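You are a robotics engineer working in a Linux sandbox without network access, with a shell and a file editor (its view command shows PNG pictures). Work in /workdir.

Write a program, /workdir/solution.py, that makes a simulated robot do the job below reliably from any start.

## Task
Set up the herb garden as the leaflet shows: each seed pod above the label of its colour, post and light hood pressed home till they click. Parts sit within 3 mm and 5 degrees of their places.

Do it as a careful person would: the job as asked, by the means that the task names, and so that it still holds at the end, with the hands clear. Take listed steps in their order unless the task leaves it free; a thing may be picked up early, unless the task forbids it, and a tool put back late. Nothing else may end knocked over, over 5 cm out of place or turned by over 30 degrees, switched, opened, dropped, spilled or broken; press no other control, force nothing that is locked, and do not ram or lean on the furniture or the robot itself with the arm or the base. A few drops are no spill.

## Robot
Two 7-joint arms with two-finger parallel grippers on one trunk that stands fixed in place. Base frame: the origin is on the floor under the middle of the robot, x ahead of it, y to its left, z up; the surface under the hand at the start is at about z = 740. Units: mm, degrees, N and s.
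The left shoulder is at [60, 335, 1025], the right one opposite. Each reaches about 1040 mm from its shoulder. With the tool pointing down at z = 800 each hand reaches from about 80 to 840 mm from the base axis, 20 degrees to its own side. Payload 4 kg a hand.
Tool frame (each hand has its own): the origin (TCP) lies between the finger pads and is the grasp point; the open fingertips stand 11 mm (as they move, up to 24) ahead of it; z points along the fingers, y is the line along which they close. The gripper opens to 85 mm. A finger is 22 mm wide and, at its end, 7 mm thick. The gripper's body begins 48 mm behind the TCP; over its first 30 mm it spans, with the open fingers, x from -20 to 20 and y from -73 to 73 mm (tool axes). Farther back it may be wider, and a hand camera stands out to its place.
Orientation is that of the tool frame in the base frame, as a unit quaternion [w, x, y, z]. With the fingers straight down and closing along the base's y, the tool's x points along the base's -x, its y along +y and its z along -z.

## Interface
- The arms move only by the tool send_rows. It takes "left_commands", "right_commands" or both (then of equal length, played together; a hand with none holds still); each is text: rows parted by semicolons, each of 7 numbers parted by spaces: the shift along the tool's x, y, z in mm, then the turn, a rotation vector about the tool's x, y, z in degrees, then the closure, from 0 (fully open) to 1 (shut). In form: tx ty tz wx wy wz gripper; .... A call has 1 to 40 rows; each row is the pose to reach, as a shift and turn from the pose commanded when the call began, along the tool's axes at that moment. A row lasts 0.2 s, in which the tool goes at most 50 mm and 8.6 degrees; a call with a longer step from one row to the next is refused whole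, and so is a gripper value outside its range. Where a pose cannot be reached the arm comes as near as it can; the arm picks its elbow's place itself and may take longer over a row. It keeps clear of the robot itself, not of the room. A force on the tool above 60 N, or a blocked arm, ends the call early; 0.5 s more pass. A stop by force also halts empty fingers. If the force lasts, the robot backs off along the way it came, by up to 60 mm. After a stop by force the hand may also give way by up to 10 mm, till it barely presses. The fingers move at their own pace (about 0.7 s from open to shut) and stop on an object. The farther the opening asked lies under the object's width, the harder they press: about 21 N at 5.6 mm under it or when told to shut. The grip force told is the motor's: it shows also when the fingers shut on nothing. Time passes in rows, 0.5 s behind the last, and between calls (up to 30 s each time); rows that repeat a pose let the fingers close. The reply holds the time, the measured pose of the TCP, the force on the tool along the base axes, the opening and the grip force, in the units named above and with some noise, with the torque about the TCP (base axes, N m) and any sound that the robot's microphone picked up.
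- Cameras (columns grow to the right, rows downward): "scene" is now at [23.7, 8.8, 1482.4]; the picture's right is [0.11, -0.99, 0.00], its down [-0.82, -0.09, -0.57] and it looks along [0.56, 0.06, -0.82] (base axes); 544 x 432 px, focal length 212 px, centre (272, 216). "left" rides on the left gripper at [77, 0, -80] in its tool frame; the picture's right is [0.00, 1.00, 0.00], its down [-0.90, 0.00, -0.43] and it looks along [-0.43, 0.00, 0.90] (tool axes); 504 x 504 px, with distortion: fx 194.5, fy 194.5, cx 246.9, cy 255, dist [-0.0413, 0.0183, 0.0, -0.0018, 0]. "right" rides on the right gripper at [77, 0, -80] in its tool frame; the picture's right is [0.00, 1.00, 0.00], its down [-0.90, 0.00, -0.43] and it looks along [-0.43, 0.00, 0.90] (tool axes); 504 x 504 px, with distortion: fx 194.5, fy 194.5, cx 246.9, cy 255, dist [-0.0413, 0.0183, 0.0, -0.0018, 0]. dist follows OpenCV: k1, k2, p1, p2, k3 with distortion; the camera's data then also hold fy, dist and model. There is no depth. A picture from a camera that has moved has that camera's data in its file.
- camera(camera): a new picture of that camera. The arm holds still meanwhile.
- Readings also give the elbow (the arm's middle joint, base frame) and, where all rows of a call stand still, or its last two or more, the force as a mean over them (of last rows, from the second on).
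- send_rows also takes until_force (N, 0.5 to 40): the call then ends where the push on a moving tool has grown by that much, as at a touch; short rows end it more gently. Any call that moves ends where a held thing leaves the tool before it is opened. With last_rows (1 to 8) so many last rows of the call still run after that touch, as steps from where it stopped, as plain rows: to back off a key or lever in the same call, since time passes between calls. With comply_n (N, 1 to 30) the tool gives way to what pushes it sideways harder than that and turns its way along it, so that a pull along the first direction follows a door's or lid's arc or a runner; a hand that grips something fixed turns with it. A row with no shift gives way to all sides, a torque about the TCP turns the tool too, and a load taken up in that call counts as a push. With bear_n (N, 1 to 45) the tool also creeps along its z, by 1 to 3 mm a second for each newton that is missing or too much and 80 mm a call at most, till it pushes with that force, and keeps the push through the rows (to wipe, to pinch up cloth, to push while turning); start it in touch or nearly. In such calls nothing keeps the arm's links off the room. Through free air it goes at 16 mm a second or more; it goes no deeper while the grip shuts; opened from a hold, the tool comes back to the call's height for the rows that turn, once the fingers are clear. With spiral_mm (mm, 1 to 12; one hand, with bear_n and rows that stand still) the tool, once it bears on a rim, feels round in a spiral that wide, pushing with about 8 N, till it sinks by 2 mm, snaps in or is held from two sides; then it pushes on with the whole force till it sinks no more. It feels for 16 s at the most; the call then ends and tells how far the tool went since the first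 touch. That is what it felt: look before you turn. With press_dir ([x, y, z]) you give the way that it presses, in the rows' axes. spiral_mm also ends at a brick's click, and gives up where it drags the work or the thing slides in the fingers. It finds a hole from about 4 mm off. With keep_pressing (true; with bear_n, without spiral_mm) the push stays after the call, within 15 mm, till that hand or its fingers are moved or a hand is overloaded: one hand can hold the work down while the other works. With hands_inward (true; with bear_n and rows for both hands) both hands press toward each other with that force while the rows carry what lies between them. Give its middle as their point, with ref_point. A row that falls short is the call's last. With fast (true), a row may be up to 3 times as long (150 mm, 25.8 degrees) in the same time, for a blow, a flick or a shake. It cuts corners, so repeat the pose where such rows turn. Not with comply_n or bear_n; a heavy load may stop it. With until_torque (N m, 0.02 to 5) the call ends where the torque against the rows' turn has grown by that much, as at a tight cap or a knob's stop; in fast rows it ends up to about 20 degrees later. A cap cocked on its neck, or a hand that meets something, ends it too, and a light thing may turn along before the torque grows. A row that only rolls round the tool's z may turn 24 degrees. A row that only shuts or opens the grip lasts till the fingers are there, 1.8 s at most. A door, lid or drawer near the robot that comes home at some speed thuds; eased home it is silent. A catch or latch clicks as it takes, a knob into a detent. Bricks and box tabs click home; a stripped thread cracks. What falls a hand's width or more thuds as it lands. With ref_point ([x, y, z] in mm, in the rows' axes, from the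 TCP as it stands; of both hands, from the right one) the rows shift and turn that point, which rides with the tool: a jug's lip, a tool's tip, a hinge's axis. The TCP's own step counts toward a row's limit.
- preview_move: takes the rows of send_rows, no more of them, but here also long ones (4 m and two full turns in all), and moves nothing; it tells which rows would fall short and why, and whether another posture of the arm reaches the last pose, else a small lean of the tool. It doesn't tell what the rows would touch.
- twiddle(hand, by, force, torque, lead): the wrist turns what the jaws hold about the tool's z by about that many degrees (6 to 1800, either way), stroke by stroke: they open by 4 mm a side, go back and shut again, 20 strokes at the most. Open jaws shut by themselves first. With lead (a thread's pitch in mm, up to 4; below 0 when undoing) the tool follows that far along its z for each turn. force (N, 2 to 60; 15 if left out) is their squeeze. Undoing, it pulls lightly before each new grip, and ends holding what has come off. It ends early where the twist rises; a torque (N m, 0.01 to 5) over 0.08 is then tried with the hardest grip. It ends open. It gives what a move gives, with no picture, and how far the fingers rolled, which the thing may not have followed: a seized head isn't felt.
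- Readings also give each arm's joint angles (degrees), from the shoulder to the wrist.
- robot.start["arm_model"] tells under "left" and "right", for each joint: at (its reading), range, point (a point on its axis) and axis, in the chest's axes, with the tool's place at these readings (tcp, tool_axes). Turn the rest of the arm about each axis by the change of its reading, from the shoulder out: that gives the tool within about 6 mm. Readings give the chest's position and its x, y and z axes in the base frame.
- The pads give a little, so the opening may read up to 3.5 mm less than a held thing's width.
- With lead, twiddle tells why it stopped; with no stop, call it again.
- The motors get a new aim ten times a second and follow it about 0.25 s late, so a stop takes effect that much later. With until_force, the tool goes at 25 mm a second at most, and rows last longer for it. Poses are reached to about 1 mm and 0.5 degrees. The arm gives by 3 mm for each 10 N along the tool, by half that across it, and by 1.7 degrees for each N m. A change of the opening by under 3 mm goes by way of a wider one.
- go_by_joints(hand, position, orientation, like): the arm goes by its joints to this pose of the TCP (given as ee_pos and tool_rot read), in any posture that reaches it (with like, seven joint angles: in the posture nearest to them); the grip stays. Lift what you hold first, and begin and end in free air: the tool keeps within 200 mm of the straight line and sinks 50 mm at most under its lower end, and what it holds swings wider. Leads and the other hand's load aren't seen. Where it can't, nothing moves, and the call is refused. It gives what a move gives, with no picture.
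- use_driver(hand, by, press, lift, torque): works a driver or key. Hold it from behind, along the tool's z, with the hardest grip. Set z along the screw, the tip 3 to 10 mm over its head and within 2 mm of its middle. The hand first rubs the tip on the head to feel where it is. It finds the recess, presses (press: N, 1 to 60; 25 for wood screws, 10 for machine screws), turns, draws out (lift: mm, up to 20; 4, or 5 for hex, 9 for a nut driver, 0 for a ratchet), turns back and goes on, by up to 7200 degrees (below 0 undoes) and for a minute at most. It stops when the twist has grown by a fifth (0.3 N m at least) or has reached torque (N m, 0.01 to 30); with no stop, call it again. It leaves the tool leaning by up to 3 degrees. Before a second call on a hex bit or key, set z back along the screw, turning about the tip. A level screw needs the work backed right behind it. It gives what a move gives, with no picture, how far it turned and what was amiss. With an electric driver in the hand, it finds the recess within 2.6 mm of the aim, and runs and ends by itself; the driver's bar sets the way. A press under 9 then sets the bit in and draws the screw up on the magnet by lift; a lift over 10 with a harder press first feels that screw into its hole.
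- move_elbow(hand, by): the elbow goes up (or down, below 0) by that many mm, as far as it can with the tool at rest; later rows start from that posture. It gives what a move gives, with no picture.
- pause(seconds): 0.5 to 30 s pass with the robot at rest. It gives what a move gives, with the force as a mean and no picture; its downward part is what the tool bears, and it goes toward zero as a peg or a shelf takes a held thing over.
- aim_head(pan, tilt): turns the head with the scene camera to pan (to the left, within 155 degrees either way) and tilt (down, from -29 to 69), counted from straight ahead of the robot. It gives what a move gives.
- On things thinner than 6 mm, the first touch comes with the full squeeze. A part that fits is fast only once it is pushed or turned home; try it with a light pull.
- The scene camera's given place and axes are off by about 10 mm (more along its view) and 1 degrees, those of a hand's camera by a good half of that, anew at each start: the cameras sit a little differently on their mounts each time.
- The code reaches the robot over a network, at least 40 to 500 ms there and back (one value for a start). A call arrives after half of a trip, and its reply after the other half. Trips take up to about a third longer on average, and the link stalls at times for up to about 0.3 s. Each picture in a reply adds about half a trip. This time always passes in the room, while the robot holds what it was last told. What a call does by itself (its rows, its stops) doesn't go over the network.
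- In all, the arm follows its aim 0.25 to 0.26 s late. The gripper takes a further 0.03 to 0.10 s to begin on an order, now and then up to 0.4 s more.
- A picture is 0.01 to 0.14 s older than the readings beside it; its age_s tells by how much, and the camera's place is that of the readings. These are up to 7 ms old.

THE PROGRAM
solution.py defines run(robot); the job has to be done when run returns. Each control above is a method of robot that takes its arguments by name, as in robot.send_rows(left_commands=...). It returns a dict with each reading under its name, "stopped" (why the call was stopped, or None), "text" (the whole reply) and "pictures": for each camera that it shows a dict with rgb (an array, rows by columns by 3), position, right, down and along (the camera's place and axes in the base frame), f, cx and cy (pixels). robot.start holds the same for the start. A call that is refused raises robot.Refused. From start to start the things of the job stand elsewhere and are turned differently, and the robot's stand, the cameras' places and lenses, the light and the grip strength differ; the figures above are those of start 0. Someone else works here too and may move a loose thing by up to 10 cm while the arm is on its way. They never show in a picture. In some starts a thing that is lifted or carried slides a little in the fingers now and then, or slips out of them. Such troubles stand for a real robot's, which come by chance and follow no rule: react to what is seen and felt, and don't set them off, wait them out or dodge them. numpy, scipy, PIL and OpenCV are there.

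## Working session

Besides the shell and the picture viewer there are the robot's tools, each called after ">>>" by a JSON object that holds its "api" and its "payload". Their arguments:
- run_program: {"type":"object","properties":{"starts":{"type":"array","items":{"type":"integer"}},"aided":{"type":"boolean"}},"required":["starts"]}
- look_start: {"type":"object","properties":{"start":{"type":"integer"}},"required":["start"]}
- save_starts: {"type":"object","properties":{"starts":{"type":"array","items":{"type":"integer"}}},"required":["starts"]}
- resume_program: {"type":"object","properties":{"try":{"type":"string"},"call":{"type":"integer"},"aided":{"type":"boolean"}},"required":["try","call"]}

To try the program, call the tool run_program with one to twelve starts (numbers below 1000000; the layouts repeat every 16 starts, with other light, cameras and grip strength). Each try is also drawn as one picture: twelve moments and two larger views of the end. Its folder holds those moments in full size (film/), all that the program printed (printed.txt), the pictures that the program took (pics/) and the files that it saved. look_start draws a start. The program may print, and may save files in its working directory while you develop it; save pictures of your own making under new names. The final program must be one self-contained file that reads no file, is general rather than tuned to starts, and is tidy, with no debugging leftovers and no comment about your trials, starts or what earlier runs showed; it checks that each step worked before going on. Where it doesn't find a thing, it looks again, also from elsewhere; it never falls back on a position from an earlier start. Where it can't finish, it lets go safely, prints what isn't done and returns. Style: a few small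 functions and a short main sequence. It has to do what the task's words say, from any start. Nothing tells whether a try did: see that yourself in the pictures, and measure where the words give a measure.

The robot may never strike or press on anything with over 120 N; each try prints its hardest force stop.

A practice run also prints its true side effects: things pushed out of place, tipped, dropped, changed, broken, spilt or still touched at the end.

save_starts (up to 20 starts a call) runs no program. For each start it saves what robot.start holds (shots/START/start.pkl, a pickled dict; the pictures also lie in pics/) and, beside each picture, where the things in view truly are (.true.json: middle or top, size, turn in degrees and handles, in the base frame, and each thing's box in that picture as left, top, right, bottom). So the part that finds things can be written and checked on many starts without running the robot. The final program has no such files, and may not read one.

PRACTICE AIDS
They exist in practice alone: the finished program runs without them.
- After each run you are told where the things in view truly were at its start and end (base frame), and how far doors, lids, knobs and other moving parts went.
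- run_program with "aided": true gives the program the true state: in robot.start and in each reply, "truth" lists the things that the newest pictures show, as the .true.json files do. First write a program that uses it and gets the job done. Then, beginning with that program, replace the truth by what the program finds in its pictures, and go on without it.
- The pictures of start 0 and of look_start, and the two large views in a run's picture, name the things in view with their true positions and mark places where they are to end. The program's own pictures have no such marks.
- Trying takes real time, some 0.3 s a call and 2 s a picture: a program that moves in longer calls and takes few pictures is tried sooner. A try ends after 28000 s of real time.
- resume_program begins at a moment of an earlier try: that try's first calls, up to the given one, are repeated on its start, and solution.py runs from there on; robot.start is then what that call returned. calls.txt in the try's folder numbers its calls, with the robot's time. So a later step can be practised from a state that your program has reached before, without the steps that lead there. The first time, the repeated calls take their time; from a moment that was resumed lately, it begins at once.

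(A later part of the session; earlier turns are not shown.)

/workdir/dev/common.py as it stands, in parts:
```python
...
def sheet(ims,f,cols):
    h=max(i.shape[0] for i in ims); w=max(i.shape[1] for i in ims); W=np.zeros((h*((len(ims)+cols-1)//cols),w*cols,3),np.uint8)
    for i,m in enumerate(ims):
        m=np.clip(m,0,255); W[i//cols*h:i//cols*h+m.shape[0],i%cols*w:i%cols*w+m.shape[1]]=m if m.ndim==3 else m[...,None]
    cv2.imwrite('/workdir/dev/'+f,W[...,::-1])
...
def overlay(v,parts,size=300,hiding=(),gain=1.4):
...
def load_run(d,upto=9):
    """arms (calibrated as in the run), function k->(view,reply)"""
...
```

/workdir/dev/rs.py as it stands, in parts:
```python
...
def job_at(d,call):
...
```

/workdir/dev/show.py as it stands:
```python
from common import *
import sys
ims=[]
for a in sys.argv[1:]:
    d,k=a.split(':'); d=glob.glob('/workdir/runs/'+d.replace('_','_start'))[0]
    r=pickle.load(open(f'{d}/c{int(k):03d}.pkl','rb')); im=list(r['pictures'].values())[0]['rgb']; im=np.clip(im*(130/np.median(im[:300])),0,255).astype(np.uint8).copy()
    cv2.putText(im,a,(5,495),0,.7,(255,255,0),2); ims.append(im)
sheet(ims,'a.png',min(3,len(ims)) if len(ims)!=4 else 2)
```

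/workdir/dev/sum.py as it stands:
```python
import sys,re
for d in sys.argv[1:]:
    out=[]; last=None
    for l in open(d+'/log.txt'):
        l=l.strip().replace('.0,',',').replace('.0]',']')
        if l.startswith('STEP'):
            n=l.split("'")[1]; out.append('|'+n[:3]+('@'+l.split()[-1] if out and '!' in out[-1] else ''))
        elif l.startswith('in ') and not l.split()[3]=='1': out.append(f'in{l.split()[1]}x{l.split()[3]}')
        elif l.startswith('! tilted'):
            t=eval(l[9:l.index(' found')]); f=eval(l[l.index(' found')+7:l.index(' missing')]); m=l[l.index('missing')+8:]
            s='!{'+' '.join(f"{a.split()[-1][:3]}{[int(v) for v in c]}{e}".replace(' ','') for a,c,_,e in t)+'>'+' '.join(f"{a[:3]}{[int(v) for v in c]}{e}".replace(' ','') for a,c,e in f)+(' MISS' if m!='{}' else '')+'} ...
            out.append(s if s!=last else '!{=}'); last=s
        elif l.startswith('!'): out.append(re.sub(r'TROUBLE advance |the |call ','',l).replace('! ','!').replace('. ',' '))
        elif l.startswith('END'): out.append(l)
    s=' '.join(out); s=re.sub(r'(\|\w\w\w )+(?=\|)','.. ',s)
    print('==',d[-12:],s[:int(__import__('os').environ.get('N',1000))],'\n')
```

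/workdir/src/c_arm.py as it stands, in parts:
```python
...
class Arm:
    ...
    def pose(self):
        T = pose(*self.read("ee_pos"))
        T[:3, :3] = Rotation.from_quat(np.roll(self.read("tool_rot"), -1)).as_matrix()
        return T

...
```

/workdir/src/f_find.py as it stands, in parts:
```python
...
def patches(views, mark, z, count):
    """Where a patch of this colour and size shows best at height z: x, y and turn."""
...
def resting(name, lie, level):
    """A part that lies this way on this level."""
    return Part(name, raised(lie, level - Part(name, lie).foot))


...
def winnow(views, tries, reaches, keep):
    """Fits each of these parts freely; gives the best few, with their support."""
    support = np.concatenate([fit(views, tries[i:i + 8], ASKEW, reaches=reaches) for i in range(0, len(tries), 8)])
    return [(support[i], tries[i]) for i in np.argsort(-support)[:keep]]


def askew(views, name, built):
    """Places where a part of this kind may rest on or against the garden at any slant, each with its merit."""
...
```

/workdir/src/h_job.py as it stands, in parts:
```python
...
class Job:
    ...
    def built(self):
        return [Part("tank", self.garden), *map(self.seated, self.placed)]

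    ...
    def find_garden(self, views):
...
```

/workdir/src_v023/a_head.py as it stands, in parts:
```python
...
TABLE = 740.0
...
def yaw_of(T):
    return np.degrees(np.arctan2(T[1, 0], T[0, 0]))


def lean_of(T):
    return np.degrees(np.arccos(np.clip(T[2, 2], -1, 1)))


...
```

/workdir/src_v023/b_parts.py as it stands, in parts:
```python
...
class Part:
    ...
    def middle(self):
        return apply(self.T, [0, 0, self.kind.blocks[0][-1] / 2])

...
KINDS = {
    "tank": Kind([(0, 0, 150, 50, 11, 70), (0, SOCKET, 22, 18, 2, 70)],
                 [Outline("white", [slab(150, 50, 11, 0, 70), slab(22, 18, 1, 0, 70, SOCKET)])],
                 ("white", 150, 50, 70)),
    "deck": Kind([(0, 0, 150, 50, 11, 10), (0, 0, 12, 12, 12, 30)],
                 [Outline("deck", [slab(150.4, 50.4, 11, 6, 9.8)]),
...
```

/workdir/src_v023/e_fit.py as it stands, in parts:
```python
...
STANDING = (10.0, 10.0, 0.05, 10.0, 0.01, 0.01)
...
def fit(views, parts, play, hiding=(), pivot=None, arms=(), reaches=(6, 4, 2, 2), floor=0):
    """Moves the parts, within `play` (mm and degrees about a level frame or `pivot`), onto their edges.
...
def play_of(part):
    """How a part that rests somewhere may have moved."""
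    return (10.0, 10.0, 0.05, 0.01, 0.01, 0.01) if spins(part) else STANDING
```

>>> {"api": "run_program", "payload": {"starts": [117,119,120,122,124,125,126,127], "aided": true}}

```text
start 117: the program ran to its end; ended at 891 s after 409 calls; force stops 0; side effects: none; picture: runs/024_start117/film.png
truly, at the start (base frame, mm): herb garden tank middle [573.0, -5.0, 775.0], turned -89.0 degrees; planting deck middle [723.0, 0.0, 755.0], turned -90.0 degrees; net pot middle [444.0, 106.0, 759.0], turned 19.0 degrees; green seed pod middle [543.0, 222.0, 763.0], turned 124.0 degrees; sprouting dome middle [408.0, -158.0, 758.0], turned -111.0 degrees; net pot middle [365.0, 208.0, 759.0], turned -3.0 degrees; blue seed pod middle [657.0, 213.0, 763.0], turned -52.0 degrees; sprouting dome middle [798.0, -353.0, 758.0], turned -33.0 degrees; net pot middle [418.0, 35.0, 759.0], turned 61.0 degrees; red seed pod middle [841.0, 251.0, 763.0], turned 109.0 degrees; sprouting dome middle [396.0, -33.0, 758.0], turned -13.0 degrees; net pot middle [719.0, 287.0, 759.0], turned -94.0 degrees; yellow seed pod middle [740.0, 193.0, 763.0], turned 174.0 degrees; sprouting dome middle [467.0, -253.0, 758.0], turned 50.0 degrees; lamp post middle [693.0, -227.0, 831.0], turned -109.0 degrees; grow light hood middle [682.0, 479.0, 752.0], turned 29.0 degrees
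truly, at the end (base frame, mm): herb garden tank middle [573.0, -5.0, 775.0], turned -89.0 degrees; planting deck middle [555.0, -6.0, 819.0], turned -89.0 degrees; net pot middle [554.0, 41.0, 806.0], turned -20.0 degrees; green seed pod middle [553.0, 106.0, 814.0], turned 149.0 degrees; sprouting dome middle [554.0, 41.0, 836.0], turned -93.0 degrees; net pot middle [556.0, -53.0, 806.0], turned -11.0 degrees; blue seed pod middle [553.0, 41.0, 814.0], turned -79.0 degrees; sprouting dome middle [559.0, -117.0, 836.0], turned 59.0 degrees; net pot middle [553.0, 106.0, 806.0], turned 77.0 degrees; red seed pod middle [556.0, -53.0, 814.0], turned 49.0 degrees; sprouting dome middle [552.0, 106.0, 836.0], turned -10.0 degrees; net pot middle [558.0, -118.0, 806.0], turned -121.0 degrees; yellow seed pod middle [558.0, -117.0, 814.0], turned 161.0 degrees; sprouting dome middle [556.0, -53.0, 836.0], turned 68.0 degrees; lamp post middle [623.0, -4.0, 855.0], turned -90.0 degrees; grow light hood middle [585.0, -4.0, 936.0], turned -89.0 degrees

start 119: the program ran to its end; ended at 1021 s after 496 calls; force stops 0; side effects: none; picture: runs/024_start119/film.png
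truly, at the start (base frame, mm): herb garden tank middle [566.0, -50.0, 775.0], turned -90.0 degrees; planting deck middle [710.0, -41.0, 755.0], turned -89.0 degrees; net pot middle [449.0, 131.0, 759.0], turned 169.0 degrees; green seed pod middle [667.0, 168.0, 763.0], turned -52.0 degrees; sprouting dome middle [440.0, -179.0, 758.0], turned -130.0 degrees; net pot middle [742.0, 223.0, 759.0], turned -104.0 degrees; blue seed pod middle [665.0, 281.0, 763.0], turned 116.0 degrees; sprouting dome middle [416.0, -43.0, 758.0], turned -171.0 degrees; net pot middle [388.0, 26.0, 759.0], turned 77.0 degrees; red seed pod middle [759.0, 295.0, 763.0], turned -178.0 degrees; sprouting dome middle [649.0, -341.0, 758.0], turned -145.0 degrees; net pot middle [413.0, 226.0, 759.0], turned -125.0 degrees; yellow seed pod middle [565.0, 282.0, 763.0], turned -27.0 degrees; sprouting dome middle [421.0, -308.0, 758.0], turned 2.0 degrees; lamp post middle [779.0, -306.0, 831.0], turned -77.0 degrees; grow light hood middle [637.0, 400.0, 752.0], turned -8.0 degrees
truly, at the end (base frame, mm): herb garden tank middle [566.0, -50.0, 775.0], turned -90.0 degrees; planting deck middle [547.0, -50.0, 819.0], turned -90.0 degrees; net pot middle [546.0, -3.0, 806.0], turned 155.0 degrees; green seed pod middle [545.0, 61.0, 814.0], turned -83.0 degrees; sprouting dome middle [545.0, -3.0, 836.0], turned -175.0 degrees; net pot middle [546.0, -162.0, 806.0], turned 178.0 degrees; blue seed pod middle [545.0, -3.0, 814.0], turned 80.0 degrees; sprouting dome middle [545.0, 62.0, 836.0], turned -179.0 degrees; net pot middle [546.0, 62.0, 806.0], turned 91.0 degrees; red seed pod middle [545.0, -98.0, 816.0], turned 170.0 degrees; sprouting dome middle [546.0, -163.0, 836.0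], turned -113.0 degrees; net pot middle [547.0, -98.0, 809.0], turned -120.0 degrees; yellow seed pod middle [546.0, -161.0, 814.0], turned -48.0 degrees; sprouting dome middle [542.0, -96.0, 838.0], turned 31.0 degrees; lamp post middle [616.0, -50.0, 855.0], turned -90.0 degrees; grow light hood middle [603.0, 0.0, 821.0], turned -93.0 degrees
Not done: hood
Because the tries for this step are used up

start 120: the program ran to its end; ended at 626 s after 314 calls; force stops 0; side effects: none; picture: runs/024_start120/film.png
truly, at the start (base frame, mm): herb garden tank middle [512.0, 18.0, 775.0], turned 172.0 degrees; planting deck middle [768.0, -24.0, 755.0], turned -86.0 degrees; net pot middle [531.0, 260.0, 759.0], turned 173.0 degrees; green seed pod middle [725.0, 307.0, 763.0], turned 18.0 degrees; sprouting dome middle [549.0, -363.0, 758.0], turned 135.0 degrees; net pot middle [579.0, 195.0, 759.0], turned 153.0 degrees; blue seed pod middle [796.0, 165.0, 763.0], turned -81.0 degrees; sprouting dome middle [810.0, -273.0, 758.0], turned 2.0 degrees; net pot middle [660.0, 193.0, 759.0], turned -173.0 degrees; red seed pod middle [781.0, 312.0, 763.0], turned -47.0 degrees; sprouting dome middle [508.0, -137.0, 758.0], turned -168.0 degrees; net pot middle [662.0, 325.0, 759.0], turned 83.0 degrees; yellow seed pod middle [424.0, 258.0, 763.0], turned 123.0 degrees; sprouting dome middle [591.0, -180.0, 758.0], turned 48.0 degrees; lamp post middle [684.0, -262.0, 831.0], turned -65.0 degrees; grow light hood middle [685.0, 476.0, 752.0], turned 167.0 degrees
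truly, at the end (base frame, mm): herb garden tank middle [513.0, 19.0, 775.0], turned 172.0 degrees; planting deck middle [516.0, 38.0, 819.0], turned -8.0 degrees; net pot middle [470.0, 44.0, 806.0], turned 162.0 degrees; green seed pod middle [626.0, 22.0, 814.0], turned 11.0 degrees; sprouting dome middle [470.0, 44.0, 836.0], turned 144.0 degrees; net pot middle [627.0, 22.0, 806.0], turned 158.0 degrees; blue seed pod middle [563.0, 31.0, 814.0], turned -87.0 degrees; sprouting dome middle [405.0, 53.0, 836.0], turned 23.0 degrees; net pot middle [562.0, 31.0, 806.0], turned 177.0 degrees; red seed pod middle [470.0, 44.0, 814.0], turned -45.0 degrees; sprouting dome middle [627.0, 22.0, 836.0], turned -162.0 degrees; net pot middle [406.0, 53.0, 806.0], turned 67.0 degrees; yellow seed pod middle [406.0, 53.0, 814.0], turned 112.0 degrees; sprouting dome middle [562.0, 30.0, 836.0], turned 43.0 degrees; lamp post middle [506.0, -30.0, 855.0], turned 172.0 degrees; grow light hood middle [511.0, 7.0, 936.0], turned 172.0 degrees

start 122: the program ran to its end; ended at 1301 s after 631 calls; force stops 0; side effects: none; picture: runs/024_start122/film.png
truly, at the start (base frame, mm): herb garden tank middle [486.0, 14.0, 775.0], turned -132.0 degrees; planting deck middle [711.0, 10.0, 755.0], turned -91.0 degrees; net pot middle [508.0, 252.0, 759.0], turned 101.0 degrees; green seed pod middle [649.0, 211.0, 763.0], turned 26.0 degrees; sprouting dome middle [718.0, -304.0, 758.0], turned 60.0 degrees; net pot middle [359.0, 276.0, 759.0], turned -38.0 degrees; blue seed pod middle [386.0, 212.0, 763.0], turned 44.0 degrees; sprouting dome middle [564.0, -249.0, 758.0], turned -71.0 degrees; net pot middle [725.0, 224.0, 759.0], turned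 -176.0 degrees; red seed pod middle [665.0, 279.0, 763.0], turned -164.0 degrees; sprouting dome middle [452.0, -227.0, 758.0], turned 126.0 degrees; net pot middle [572.0, 210.0, 759.0], turned 168.0 degrees; yellow seed pod middle [805.0, 359.0, 763.0], turned -174.0 degrees; sprouting dome middle [569.0, -365.0, 758.0], turned 14.0 degrees; lamp post middle [686.0, -215.0, 831.0], turned -66.0 degrees; grow light hood middle [571.0, 452.0, 752.0], turned 48.0 degrees
truly, at the end (base frame, mm): herb garden tank middle [488.0, 16.0, 775.0], turned -132.0 degrees; planting deck middle [475.0, 29.0, 819.0], turned -132.0 degrees; net pot middle [507.0, 63.0, 806.0], turned 131.0 degrees; green seed pod middle [551.0, 112.0, 814.0], turned 43.0 degrees; sprouting dome middle [401.0, -54.0, 836.0], turned 48.0 degrees; net pot middle [401.0, -54.0, 806.0], turned 37.0 degrees; blue seed pod middle [508.0, 63.0, 814.0], turned 65.0 degrees; sprouting dome middle [507.0, 62.0, 836.0], turned -63.0 degrees; net pot middle [443.0, -7.0, 806.0], turned 125.0 degrees; red seed pod middle [444.0, -7.0, 814.0], turned -148.0 degrees; sprouting dome middle [552.0, 112.0, 836.0], turned 97.0 degrees; net pot middle [551.0, 111.0, 806.0], turned -158.0 degrees; yellow seed pod middle [401.0, -54.0, 814.0], turned 97.0 degrees; sprouting dome middle [444.0, -6.0, 836.0], turned 1.0 degrees; lamp post middle [525.0, -17.0, 855.0], turned -132.0 degrees; grow light hood middle [491.0, 199.0, 799.0], turned -64.0 degrees
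Not done: hood
Because the tries for this step are used up

start 124: the program ran to its end; ended at 1015 s after 459 calls; force stops 0; side effects: none; picture: runs/024_start124/film.png
truly, at the start (base frame, mm): herb garden tank middle [628.0, 36.0, 775.0], turned -87.0 degrees; planting deck middle [773.0, 50.0, 755.0], turned -90.0 degrees; net pot middle [437.0, 200.0, 759.0], turned -167.0 degrees; green seed pod middle [569.0, 350.0, 763.0], turned -176.0 degrees; sprouting dome middle [563.0, -187.0, 758.0], turned 24.0 degrees; net pot middle [503.0, 288.0, 759.0], turned 33.0 degrees; blue seed pod middle [742.0, 236.0, 763.0], turned 13.0 degrees; sprouting dome middle [409.0, -217.0, 758.0], turned 62.0 degrees; net pot middle [622.0, 246.0, 759.0], turned 81.0 degrees; red seed pod middle [496.0, 181.0, 763.0], turned -145.0 degrees; sprouting dome middle [467.0, 117.0, 758.0], turned 106.0 degrees; net pot middle [684.0, 250.0, 759.0], turned 94.0 degrees; yellow seed pod middle [792.0, 439.0, 763.0], turned 179.0 degrees; sprouting dome middle [483.0, 9.0, 758.0], turned -25.0 degrees; lamp post middle [777.0, -192.0, 831.0], turned -91.0 degrees; grow light hood middle [517.0, 518.0, 752.0], turned 6.0 degrees
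truly, at the end (base frame, mm): herb garden tank middle [627.0, 37.0, 775.0], turned -87.0 degrees; planting deck middle [608.0, 36.0, 819.0], turned -87.0 degrees; net pot middle [610.0, -11.0, 806.0], turned -162.0 degrees; green seed pod middle [601.0, 147.0, 814.0], turned 157.0 degrees; sprouting dome middle [606.0, 83.0, 836.0], turned -91.0 degrees; net pot middle [613.0, -76.0, 806.0], turned 33.0 degrees; blue seed pod middle [606.0, 83.0, 814.0], turned -15.0 degrees; sprouting dome middle [610.0, -12.0, 836.0], turned 79.0 degrees; net pot middle [602.0, 148.0, 806.0], turned 72.0 degrees; red seed pod middle [611.0, -11.0, 814.0], turned 135.0 degrees; sprouting dome middle [602.0, 148.0, 836.0], turned 128.0 degrees; net pot middle [605.0, 83.0, 806.0], turned 26.0 degrees; yellow seed pod middle [614.0, -75.0, 814.0], turned 135.0 degrees; sprouting dome middle [614.0, -76.0, 836.0], turned 12.0 degrees; lamp post middle [676.0, 39.0, 855.0], turned -87.0 degrees; grow light hood middle [639.0, 38.0, 936.0], turned -88.0 degrees

start 125: the program ran to its end; ended at 846 s after 413 calls; force stops 0; side effects: none; picture: runs/024_start125/film.png
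truly, at the start (base frame, mm): herb garden tank middle [548.0, -8.0, 775.0], turned -92.0 degrees; planting deck middle [713.0, 43.0, 755.0], turned 84.0 degrees; net pot middle [390.0, 23.0, 759.0], turned 3.0 degrees; green seed pod middle [797.0, 235.0, 763.0], turned 140.0 degrees; sprouting dome middle [411.0, -276.0, 758.0], turned -105.0 degrees; net pot middle [429.0, 345.0, 759.0], turned -84.0 degrees; blue seed pod middle [674.0, 359.0, 763.0], turned -56.0 degrees; sprouting dome middle [387.0, -127.0, 758.0], turned -31.0 degrees; net pot middle [418.0, 128.0, 759.0], turned -104.0 degrees; red seed pod middle [347.0, 78.0, 763.0], turned -161.0 degrees; sprouting dome middle [774.0, -338.0, 758.0], turned 11.0 degrees; net pot middle [579.0, 226.0, 759.0], turned -158.0 degrees; yellow seed pod middle [498.0, 257.0, 763.0], turned -28.0 degrees; sprouting dome middle [603.0, -255.0, 758.0], turned 146.0 degrees; lamp post middle [694.0, -181.0, 831.0], turned -84.0 degrees; grow light hood middle [573.0, 453.0, 752.0], turned 2.0 degrees
truly, at the end (base frame, mm): herb garden tank middle [548.0, -7.0, 775.0], turned -92.0 degrees; planting deck middle [529.0, -6.0, 819.0], turned 88.0 degrees; net pot middle [532.0, 105.0, 806.0], turned 13.0 degrees; green seed pod middle [532.0, 105.0, 814.0], turned 92.0 degrees; sprouting dome middle [528.0, -53.0, 836.0], turned -92.0 degrees; net pot middle [526.0, -118.0, 806.0], turned -34.0 degrees; blue seed pod middle [530.0, 41.0, 814.0], turned -73.0 degrees; sprouting dome middle [532.0, 106.0, 836.0], turned -33.0 degrees; net pot middle [531.0, 41.0, 806.0], turned -152.0 degrees; red seed pod middle [528.0, -52.0, 814.0], turned -163.0 degrees; sprouting dome middle [526.0, -117.0, 836.0], turned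 33.0 degrees; net pot middle [527.0, -53.0, 806.0], turned -169.0 degrees; yellow seed pod middle [526.0, -118.0, 814.0], turned -17.0 degrees; sprouting dome middle [530.0, 41.0, 836.0], turned 132.0 degrees; lamp post middle [598.0, -9.0, 855.0], turned -92.0 degrees; grow light hood middle [560.0, -8.0, 936.0], turned -91.0 degrees

start 126: the program ran to its end; ended at 866 s after 392 calls; force stops 0; side effects: none; picture: runs/024_start126/film.png
truly, at the start (base frame, mm): herb garden tank middle [564.0, 83.0, 775.0], turned -89.0 degrees; planting deck middle [716.0, 65.0, 755.0], turned -92.0 degrees; net pot middle [768.0, 343.0, 759.0], turned 112.0 degrees; green seed pod middle [434.0, 175.0, 763.0], turned 132.0 degrees; sprouting dome middle [455.0, -305.0, 758.0], turned -62.0 degrees; net pot middle [369.0, 218.0, 759.0], turned 114.0 degrees; blue seed pod middle [834.0, 391.0, 763.0], turned 175.0 degrees; sprouting dome middle [365.0, -5.0, 758.0], turned 124.0 degrees; net pot middle [548.0, 317.0, 759.0], turned 56.0 degrees; red seed pod middle [680.0, 313.0, 763.0], turned -153.0 degrees; sprouting dome middle [634.0, -161.0, 758.0], turned 21.0 degrees; net pot middle [434.0, 93.0, 759.0], turned -120.0 degrees; yellow seed pod middle [849.0, 309.0, 763.0], turned 135.0 degrees; sprouting dome middle [757.0, -214.0, 758.0], turned -57.0 degrees; lamp post middle [659.0, -259.0, 831.0], turned -118.0 degrees; grow light hood middle [596.0, 494.0, 752.0], turned -153.0 degrees
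truly, at the end (base frame, mm): herb garden tank middle [564.0, 87.0, 775.0], turned -90.0 degrees; planting deck middle [546.0, 88.0, 819.0], turned -90.0 degrees; net pot middle [546.0, 41.0, 806.0], turned 101.0 degrees; green seed pod middle [434.0, 175.0, 763.0], turned 132.0 degrees; sprouting dome middle [455.0, -305.0, 758.0], turned -62.0 degrees; net pot middle [470.0, 170.0, 759.0], turned 132.0 degrees; blue seed pod middle [834.0, 391.0, 763.0], turned 175.0 degrees; sprouting dome middle [365.0, -5.0, 758.0], turned 124.0 degrees; net pot middle [546.0, 134.0, 806.0], turned 42.0 degrees; red seed pod middle [680.0, 313.0, 763.0], turned -153.0 degrees; sprouting dome middle [634.0, -161.0, 758.0], turned 21.0 degrees; net pot middle [544.0, 199.0, 806.0], turned -119.0 degrees; yellow seed pod middle [849.0, 309.0, 763.0], turned 135.0 degrees; sprouting dome middle [757.0, -214.0, 758.0], turned -57.0 degrees; lamp post middle [659.0, -259.0, 831.0], turned -118.0 degrees; grow light hood middle [596.0, 494.0, 752.0], turned -153.0 degrees
Not done: pot, green, blue, red, yellow, dome, dome, dome, dome, post, hood
Because the tries for this step are used up

start 127: the program ran to its end; ended at 1195 s after 529 calls; force stops 0; side effects: none; picture: runs/024_start127/film.png
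truly, at the start (base frame, mm): herb garden tank middle [476.0, -108.0, 775.0], turned 21.0 degrees; planting deck middle [714.0, 58.0, 755.0], turned -90.0 degrees; net pot middle [368.0, 115.0, 759.0], turned 105.0 degrees; green seed pod middle [695.0, 242.0, 763.0], turned -88.0 degrees; sprouting dome middle [532.0, -367.0, 758.0], turned 179.0 degrees; net pot middle [418.0, 239.0, 759.0], turned -159.0 degrees; blue seed pod middle [351.0, 176.0, 763.0], turned 78.0 degrees; sprouting dome middle [383.0, -387.0, 758.0], turned -159.0 degrees; net pot middle [610.0, 168.0, 759.0], turned -67.0 degrees; red seed pod middle [546.0, 213.0, 763.0], turned -98.0 degrees; sprouting dome middle [436.0, -302.0, 758.0], turned 99.0 degrees; net pot middle [832.0, 314.0, 759.0], turned -16.0 degrees; yellow seed pod middle [701.0, 334.0, 763.0], turned 171.0 degrees; sprouting dome middle [701.0, -362.0, 758.0], turned -176.0 degrees; lamp post middle [702.0, -239.0, 831.0], turned -85.0 degrees; grow light hood middle [528.0, 453.0, 752.0], turned 52.0 degrees
truly, at the end (base frame, mm): herb garden tank middle [476.0, -109.0, 775.0], turned 21.0 degrees; planting deck middle [483.0, -126.0, 819.0], turned -159.0 degrees; net pot middle [378.0, -166.0, 806.0], turned 120.0 degrees; green seed pod middle [377.0, -166.0, 814.0], turned -98.0 degrees; sprouting dome middle [439.0, -144.0, 836.0], turned 172.0 degrees; net pot middle [526.0, -109.0, 806.0], turned -174.0 degrees; blue seed pod middle [439.0, -143.0, 814.0], turned 99.0 degrees; sprouting dome middle [525.0, -109.0, 836.0], turned -151.0 degrees; net pot middle [439.0, -144.0, 806.0], turned -55.0 degrees; red seed pod middle [526.0, -109.0, 814.0], turned -92.0 degrees; sprouting dome middle [378.0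, -166.0, 836.0], turned 107.0 degrees; net pot middle [587.0, -88.0, 806.0], turned 9.0 degrees; yellow seed pod middle [588.0, -87.0, 814.0], turned 160.0 degrees; sprouting dome middle [587.0, -87.0, 836.0], turned -172.0 degrees; lamp post middle [688.0, 140.0, 825.0], turned -103.0 degrees; grow light hood middle [528.0, 453.0, 752.0], turned 52.0 degrees
Not done: post, hood
Because the post is not where it was
```

```bash
cd /workdir; N=2000 python3 dev/sum.py runs/024_start{119,122,126,127}; N=500 python3 dev/sum.py runs/024_start{117,120,124,125}
```

```text
== 024_start119 |dec !DROP at [651 -44 869.] 36 !{dec[667,-46,785]52>dec[660,-45,779]51} |dec@62 !aside deck 51 0 62 |dec@78 .. |dom !DROP at [547  62 907.] 236 !{>dom[549,63,837]4} |dom@260 .. |hoo !hood is not where it was 331 !{>} |hoo@358 !DROP at [617 -16 987.] 369 !{pod[545,-98,816]6 pot[547,-98,809]6 dom[542,-96,838]6 hoo[603,0,821]53> MISS} |hoo@395 !hood is not to be seen 395 !{=} |hoo@420 !hood is not to be seen 420 !{=} |hoo@445 !hood is not to be seen 445 !{=} |hoo@470 !hood is not to be seen 470 !{=} END 496 1021.0 cpu 162 

== 024_start122 .. |pot !DROP at [506 113 896.] 66 !{>pot[507,132,834]0} |pot@92 |pot !pot is not where it was 112 !{>} |pot@138 !DROP at [351 133 805.] 147 !{pot[320,104,759]83>pot[322,103,760]82} |pot@173 in5.8x2 |pot !aside pot 82 0 192 |pot@208 !DROP at [504 -19 896.] 217 !{pot[523,-70,759]180>pot[524,-70,758]179} |pot@243 !aside pot 179 83 243 |pot@266 !aside pot 83 0 266 |pot@283 in7.0x7 .. |dom in1.7x3 .. |hoo !DROP at [534 160 987.] 478 !{hoo[491,199,799]34>hoo[465,191,812]34} |hoo@505 !aside hood 34 None 505 !hood can't be gripped where it is 505 !{=} |hoo@529 !aside hood 34 None 529 !hood can't be gripped where it is 529 !{=} |hoo@554 !aside hood 34 None 554 !hood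 can't be gripped where it is 554 !{=} |hoo@579 !aside hood 34 None 579 !hood can't be gripped where it is 579 !{=} |hoo@605 !aside hood 34 None 605 !hood can't be gripped where it is 605 !{=} END 631 1301.3 cpu 159 

== 024_start126 |dec !DROP at [539  82 883.] 32 !{>dec[544,83,809]0} |pot@56 in4.6x2 |pot !DROP at [457 171 876.] 84 !{>} |pot@110 !pot is not where it was 118 !{=} |pot@150 !pot is not where it was 159 !{> MISS} |pot@202 .. |pot !pot is not to be seen 234 !{=} |pot@260 !pot is not to be seen 260 !{=} |pot@286 !pot is not to be seen 286 !{=} |pot@312 !pot is not to be seen 312 !{=} |pot@339 !pot is not to be seen 339 !{=} |pot@364 !pot is not to be seen 364 !{=} END 392 865.6 cpu 189 

== 024_start127 |dec !DROP at [561 -58 869.] 32 !{dec[606,39,796]21>dec[607,36,788]20} |dec@59 !aside deck 20 0 59 |dec@76 |pot !pot is not where it was 101 !{>} |pot@127 .. |pos !DROP at [ 617 -179  972.] 329 !{pos[538,-233,749]90>pos[546,-218,749]89} |pos@354 !aside post 89 0 354 |pos@369 !post does not go in 416 !{pos[688,140,825]180>pos[795,-152,749]90} |pos@449 !aside post 90 None 449 !post can't be gripped where it is 449 !{pos[688,140,825]180>pos[769,-511,750]90} |pos@474 !aside post 90 None 474 !post can't be gripped where it is 474 !{pos[688,140,825]180>pos[684,-529,750]89} |pos@499 !aside post 89 None 499 !post can't be gripped where it is 499 !{pos[688,140,825]180>} |pos@524 !post is not where it was 527 END 529 1194.5 cpu 251 

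== 024_start117 |dec !DROP at [584  -4 869.] 33 !{dec[612,-1,824]9>dec[611,-1,814]9} |dec@53 !aside deck 9 0 53 |dec@67 |pot in3.5x2 .. |gre !DROP at [545 189 887.] 164 !{>} |gre@190 .. |pos !DROP at [ 624   -5 1013.] 327 !{>pos[624,-3,855]0} |hoo@350 !DROP at [643 250 834.] 362 !{>} |hoo@389 END 409 891.1 cpu 130 

== 024_start120 |dec in0.1x2 .. |yel !DROP at [416 173 837.] 165 !{>} |yel@192 .. |pos in0.2x2 |hoo END 314 626.4 cpu 58 

== 024_start124 .. |pot in6.9x2 |gre !DROP at [589 238 871.] 115 !{>} |gre@141 .. |dom !DROP at [557  98 896.] 214 !{dom[500,42,761]90>dom[500,43,761]89} |dom@240 |dom !DROP at [597  26 896.] 266 !{dom[478,75,758]180>dom[478,75,758]179} |dom@291 .. |dom !aside dome 179 90 324 |dom@341 !aside dome 90 0 341 |dom@357 .. |hoo !DROP at [653  91 989.] 402 !{>hoo[592,95,867]0} |hoo@427 !aside hood 0 0 427 |hoo@439 END 459 1015.0 cpu 130 

== 024_start125 |dec !DROP at [558   2 869.] 32 !{dec[583,5,822]4>dec[582,5,812]5} |dec@53 !aside deck 5 0 53 |dec@66 |pot in4.3x4 .. |pot !it slipped out of fingers 152 !{pot[417,234,759]83>pot[418,234,760]82} |pot@178 !aside pot 82 0 178 |pot@194 in6.7x2 .. |yel !it slipped out of fingers 272 !{>} |yel@298 .. |hoo END 413 846.2 cpu 105 
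```

```bash
cd /workdir; grep -v "find_loose\|calibrate" runs/024_start126/log.txt | awk '/DROP at \[457/{f=1} f' | cut -c1-170 | head -24; cd dev; python3 show.py 024_126:115 024_126:117 2>&1 | tail -1; ls ../runs/024_start126/c1[01]*.pkl | sed 's/.*\///' | xargs
```

```text
! TROUBLE advance DROP at [457. 171. 876.] call 84
    105 find_garden deck [0.86] d [ 1. -0.  0.] -0.0 err [-0.5  0.   0.  -0.2  0. ]
! tilted [] found [] missing {}
survey 105 ('green', 'blue', 'red', 'yellow') [544.5  82. ] -89 [('hood', 581, 522, 752, 0), ('post', 658, -259, 831, 0), ('green', 434, 175, 764, 0), ('blue', 833, 391, 
    108 find_garden_again deck [0.89] d [-0.6 -0.1  0. ] 0.0 err [-1.1 -0.1  0.  -0.2  0. ]
    108 shows_seated pot [0.2] d [ 3.8 -1.1 -2. ] 0.0 err [  4.2 -66.2  -2.    0.    0.3]
    110 find_garden_again deck [0.91] d [-0.  -0.3  0. ] 0.0 err [-1.1 -0.4  0.  -0.2  0. ]
    110 shows_seated pot [0.18] d [ 3.8 -0.7 -1.6] 0.0 err [  4.2 -66.1  -1.6   0.    0.4]
STEP ('pot', -47.0, 0) call 110
  plan 3.17 left [470. 168.] [-0. 10.] [-59.  10.] w 41
    114 is_as_thought pot [0.4] d [-0.7 -0.1  0. ] 0.0 err [-1.  -0.6  0.5  0.   0. ]
    114 shift pot [0.4] d [ 0. -0.  0.] 0.0 err [-1.  -0.6  0.5  0.   0. ]
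    116 shift pot [0.37] d [0.9 0.  0. ] -0.0 err [-0.2 -0.6  0.5  0.   0. ]
    118 shift pot [0.29] d [ 0.9 -0.1 -0. ] -0.0 err [ 0.7 -0.7  0.5  0.   0. ]
! TROUBLE advance the pot is not where it was call 118
    145 find_garden deck [0.87] d [0.4 0.2 0. ] -0.0 err [-0.7 -0.3  0.  -0.2  0. ]
! tilted [] found [] missing {}
survey 145 ('green', 'blue', 'red', 'yellow') [544.3  81.7] -89 [('hood', 581, 521, 752, 0), ('post', 659, -259, 831, 0), ('green', 433, 174, 764, 0), ('blue', 833, 391, 
    148 find_garden_again deck [0.93] d [-0.5  0.3  0. ] 0.0 err [-1.2  0.1  0.  -0.2  0. ]
    148 shows_seated pot [0.26] d [ 2.3 -3.3 -3.6] 0.0 err [  2.5 -68.3  -3.6   0.    0.2]
    150 find_garden_again deck [0.94] d [ 0.3 -0.2  0. ] -0.0 err [-0.8 -0.1  0.  -0.2  0. ]
    150 shows_seated pot [0.2] d [ 2.1 -3.2 -2.8] 0.0 err [  2.6 -68.3  -2.8   0.    0.1]
STEP ('pot', -47.0, 0) call 150
  plan 4.13 right [471. 168.] [-3. 20.] [61. 20.] w 41
FileNotFoundError: [Errno 2] No such file or directory: '/workdir/runs/024_start126/c115.pkl'
c101.pkl c103.pkl c105.pkl c108.pkl c110.pkl c114.pkl c116.pkl c118.pkl
```

```bash
cd /workdir/dev; cat > t49.py <<'EOF'
from rs import *
d='/workdir/runs/024_start126'; arms,get=load_run(d); ims=[]
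for k in (114,116,118):
    v,r=get(k); p=Part('pot',pose(470,169,740)); print(fit([v],[p],play_of(p)),p.T[:3,3]); ims.append(overlay(v,[p],330))
sheet(ims,'a.png',3)
EOF
python3 t49.py; grep "shift pot" ../runs/024_start12[045]/log.txt | awk '{print $5}' | xargs
```

```text
[0.4] [469.  168.5 740. ]
[0.3] [469.7 168.5 740. ]
[0.3] [470.9 168.4 740. ]
[0.92] [0.83] [0.75] [0.93] [0.9] [0.85] [0.94] [0.85] [0.87] [0.94] [0.92] [0.8] [0.69] [0.66] [0.51] [0.84] [0.84] [0.76] [0.93] [0.86] [0.76] [0.94] [0.93] [0.86] [0.94] [0.88] [0.72] [0.9] [0.8] [0.71] [0.83] [0.73] [0.55] [0.89] [0.84] [0.85] [0.73] [0.54] [0.58] [0.84] [0.85] [0.79]
```

View /workdir/dev/a.png

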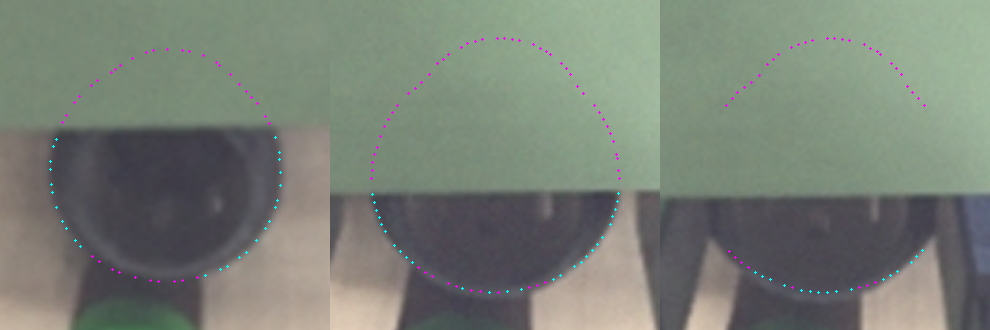

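```bash
cd /workdir; grep -v "find_loose\|calibrate" runs/024_start127/log.txt | awk '/DROP at \[ 617/{f=1} f' | cut -c1-150 | sed -n '3p;9,17p'; cd dev; grep ^survey ../runs/024_start127/log.txt | cut -c1-11 | xargs;  ls ../runs/024_start127/c3[3-6]*.pkl | sed 's/.*\///' | xargs; python3 rs.py 024_127 349 post
```

```text
! tilted [('lamp post', [538.0, -233.0, 749.0], -52.0, 90)] found [('post', [546.0, -218.0, 749.0], 89)] missing {}
STEP ('post', 0, 68.0) call 354
! aside post 89 0 call 354
  plan 6.28 right [ 480. -271.] [38.  0.] [-15.  90.] w 23.0
    357 shift post [0.43] d [ 0.8  1.  -0. ] 0.0 err [ 9.  15.5 -0.   0.4 -0. ]
    359 shift post [0.38] d [-0.7  0.5  0. ] -0.0 err [ 9.5 14.7 -0.   0.2  0. ]
STEP ('post', 0, 68.0) call 369
  plan 1.13 left [680. 140.] [-105.   10.] [21. 10.] w 18
    374 is_as_thought post [0.32] d [ 6.7 -4.   0. ] 1.1 err [  -0.3   -2.     0.     1.1 -180. ]
    374 shift post [0.38] d [1.8 1.4 0. ] -6.6 err [   1.6   -0.6    0.    -5.5 -180. ]
survey 20 ( survey 53 ( survey 121 survey 348 survey 443 survey 468 survey 493 survey 518
c332.pkl c334.pkl c336.pkl c338.pkl c342.pkl c344.pkl c346.pkl c348.pkl c352.pkl c354.pkl c357.pkl c359.pklTraceback (most recent call last):
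  File "/workdir/dev/rs.py", line 24, in <module>
    d=glob.glob('/workdir/runs/'+sys.argv[1].replace('_','_start'))[0]; j,V,tr=job_at(d,int(sys.argv[2])); names=sys.argv[3:]
                                                                               ~~~~~~^^^^^^^^^^^^^^^^^^^^
  File "/workdir/dev/rs.py", line 13, in job_at
    L=open(d+'/log.txt').read().split('\n'); i=[n for n,l in enumerate(L) if l.startswith(f'survey {call} ')][0]
                                               ~~~~~~~~~~~~~~~~~~~~~~~~~~~~~~~~~~~~~~~~~~~~~~~~~~~~~~~~~~~~~~^^^
IndexError: list index out of range
```

```bash
cd /workdir/dev; python3 rs.py 024_127 348 post; cat > t49.py <<'EOF'
from rs import *
d='/workdir/runs/024_start127'; j,V,tr=job_at(d,348); arms,get=load_run(d); ims=[]
print([t for t in tr if 'post' in t['name']][0])
for yaw in (0,180):
  for lie in KINDS['post'].falls:
    p=resting('post',lie,TABLE); p.T=pose(538,-233,0,38+yaw)@pose(*-p.middle[:2])@p.T
    s=fit(V,[p],STANDING,reaches=(7,4,3,2)); print(yaw,s,p.middle,yaw_of(p.T))
for k in (334,336,357):
    v,r=get(k); ims.append(overlay(v,[p],330))
sheet(ims,'a.png',3)
EOF
python3 t49.py
```

```text
   post 0.52 [ 546.1 -218.4  749. ] 89
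   post 0.51 [ 536.5 -233.7  749. ] 89
   post 0.49 [ 537.1 -235.7  750.4] 89
   post 0.48 [ 534.4 -232.4  750.4] 90
   post 0.32 [803.7 -20.2 750.4] 90
23 [('post', [538.0, -233.0, 749.0], -52.0, 90)]
{'name': 'lamp post', 'centre': [538.0, -233.0, 749.0], 'size': [28.0, 18.0, 170.0], 'yaw': -52.0, 'tilt': 90, 'foot_top_z': [740.0, 758.0]}
0 [0.5] [ 538.8 -231.9  749. ] 128.1185577683735
0 [0.5] [ 535.3 -226.9  749. ] -51.68338243036552
0 [0.5] [ 541.  -232.6  750.4] -51.78983557907557
0 [0.5] [ 538.5 -229.   750.4] -51.32032898247427
180 [0.6] [ 536.5 -233.7  749. ] -51.85506649723172
180 [0.6] [ 532.2 -229.4  749. ] 128.32295380464177
180 [0.5] [ 534.5 -232.4  750.4] 128.70301957756053
180 [0.6] [ 537.2 -235.7  750.4] 128.21287430584948
```

View /workdir/dev/a.png

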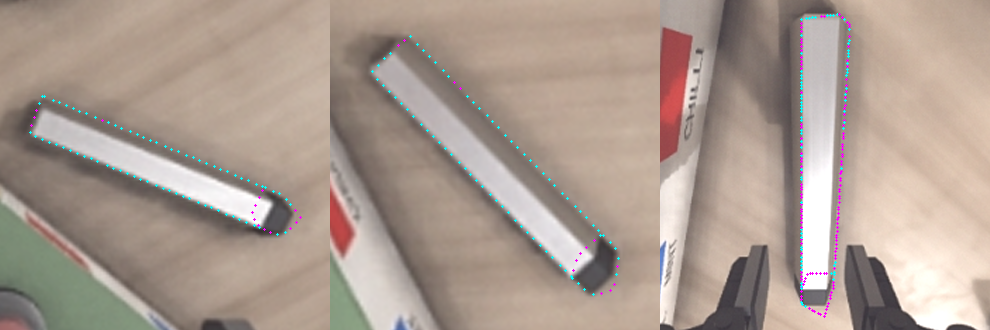

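```bash
cd /workdir/dev; grep ^survey ../runs/024_start119/log.txt | cut -c8-11 | xargs; grep -h "shift post" ../runs/02[134]_start*/log.txt | awk '{print $4}' | tr -d '[]' | sort -n | xargs | cut -c1-420; python3 show.py 024_119:374 024_119:376 024_119:384 2>&1 | tail -1;  ls ../runs/024_start119/c3[78]*.pkl | sed 's/.*\///' | xargs
```

```text
23 ( 56 ( 257 352 389 414 439 464 489
0.12 0.19 0.23 0.38 0.38 0.43 0.56 0.56 0.59 0.62 0.62 0.62 0.63 0.63 0.65 0.67 0.68 0.69 0.71 0.71 0.79 0.79 0.79 0.79 0.8 0.81 0.81 0.81 0.82 0.82 0.83 0.83 0.83 0.83 0.84 0.84 0.84 0.84 0.84 0.85 0.85 0.85 0.85 0.86 0.86 0.86 0.86 0.86 0.87 0.87 0.87 0.87 0.87 0.87 0.88 0.88 0.88 0.88 0.89 0.9 0.91 0.91 0.92
FileNotFoundError: [Errno 2] No such file or directory: '/workdir/runs/024_start119/c374.pkl'
c373.pkl c375.pkl c377.pkl c379.pkl c383.pkl c385.pkl c387.pkl c389.pkl
```

```bash
cd /workdir/dev; cat > t50.py <<'EOF'
from rs import *
d='/workdir/runs/024_start119'; j,V,tr=job_at(d,389); j.find_garden(V)
R=[]
for pitch,roll in product(range(-60,61,15),repeat=2):
    if abs(lean_of(pose(pitch=pitch,roll=roll))-53)<9: R.append(Part('hood',pose(603,0,821,-93,pitch,roll)@pose(0,-31,-12)))
W=winnow(V,R,(10,7,4,3,2),3)
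for s,p in W: print(round(s,2),p.middle,lean_of(p.T),p.T[:3,2],p.foot)
p=W[0][1]
for z in (780,840,900): print(z,np.round(patches(V,p.mark,z,2),1).tolist())
for m,q in askew(V,'hood',j.built()): print(round(m,2),q.middle,lean_of(q.T))
sheet([overlay(v,[p],250) for v in V],'a.png',4)
EOF
python3 t50.py
```

```text
0.88 [587.    2.4 845.5] 53.52690910689321 [ 0.8 -0.   0.6] 768.6045460322118
0.88 [587.    2.5 845.4] 53.500898856103845 [ 0.8 -0.   0.6] 768.560961283069
0.88 [587.    2.4 845.5] 53.510451035402035 [ 0.8 -0.   0.6] 768.5848380647867
780 [[508.0, -88.0, 87.0, 0.3], [512.0, 20.0, 96.0, 0.3]]
840 [[520.0, -68.0, 90.0, 0.4], [520.0, -100.0, 93.0, 0.4]]
900 [[524.0, -32.0, 90.0, 0.2], [488.0, -156.0, 90.0, 0.2]]
-0.19 [512.7 -68.3 818.3] 64.94457352524313
-0.24 [513.5 -81.8 814.4] 51.15878892485037
-0.24 [512.8 -68.3 818.4] 62.597855919977
-0.27 [513.2 -87.6 813. ] 51.10994978014852
-0.28 [514.3 -67.3 822.9] 63.49222703422111
-0.3 [522.7 -67.8 822.9] 40.17974252292766
-0.31 [515.9 -59.1 821.4] 55.9114459296698
```

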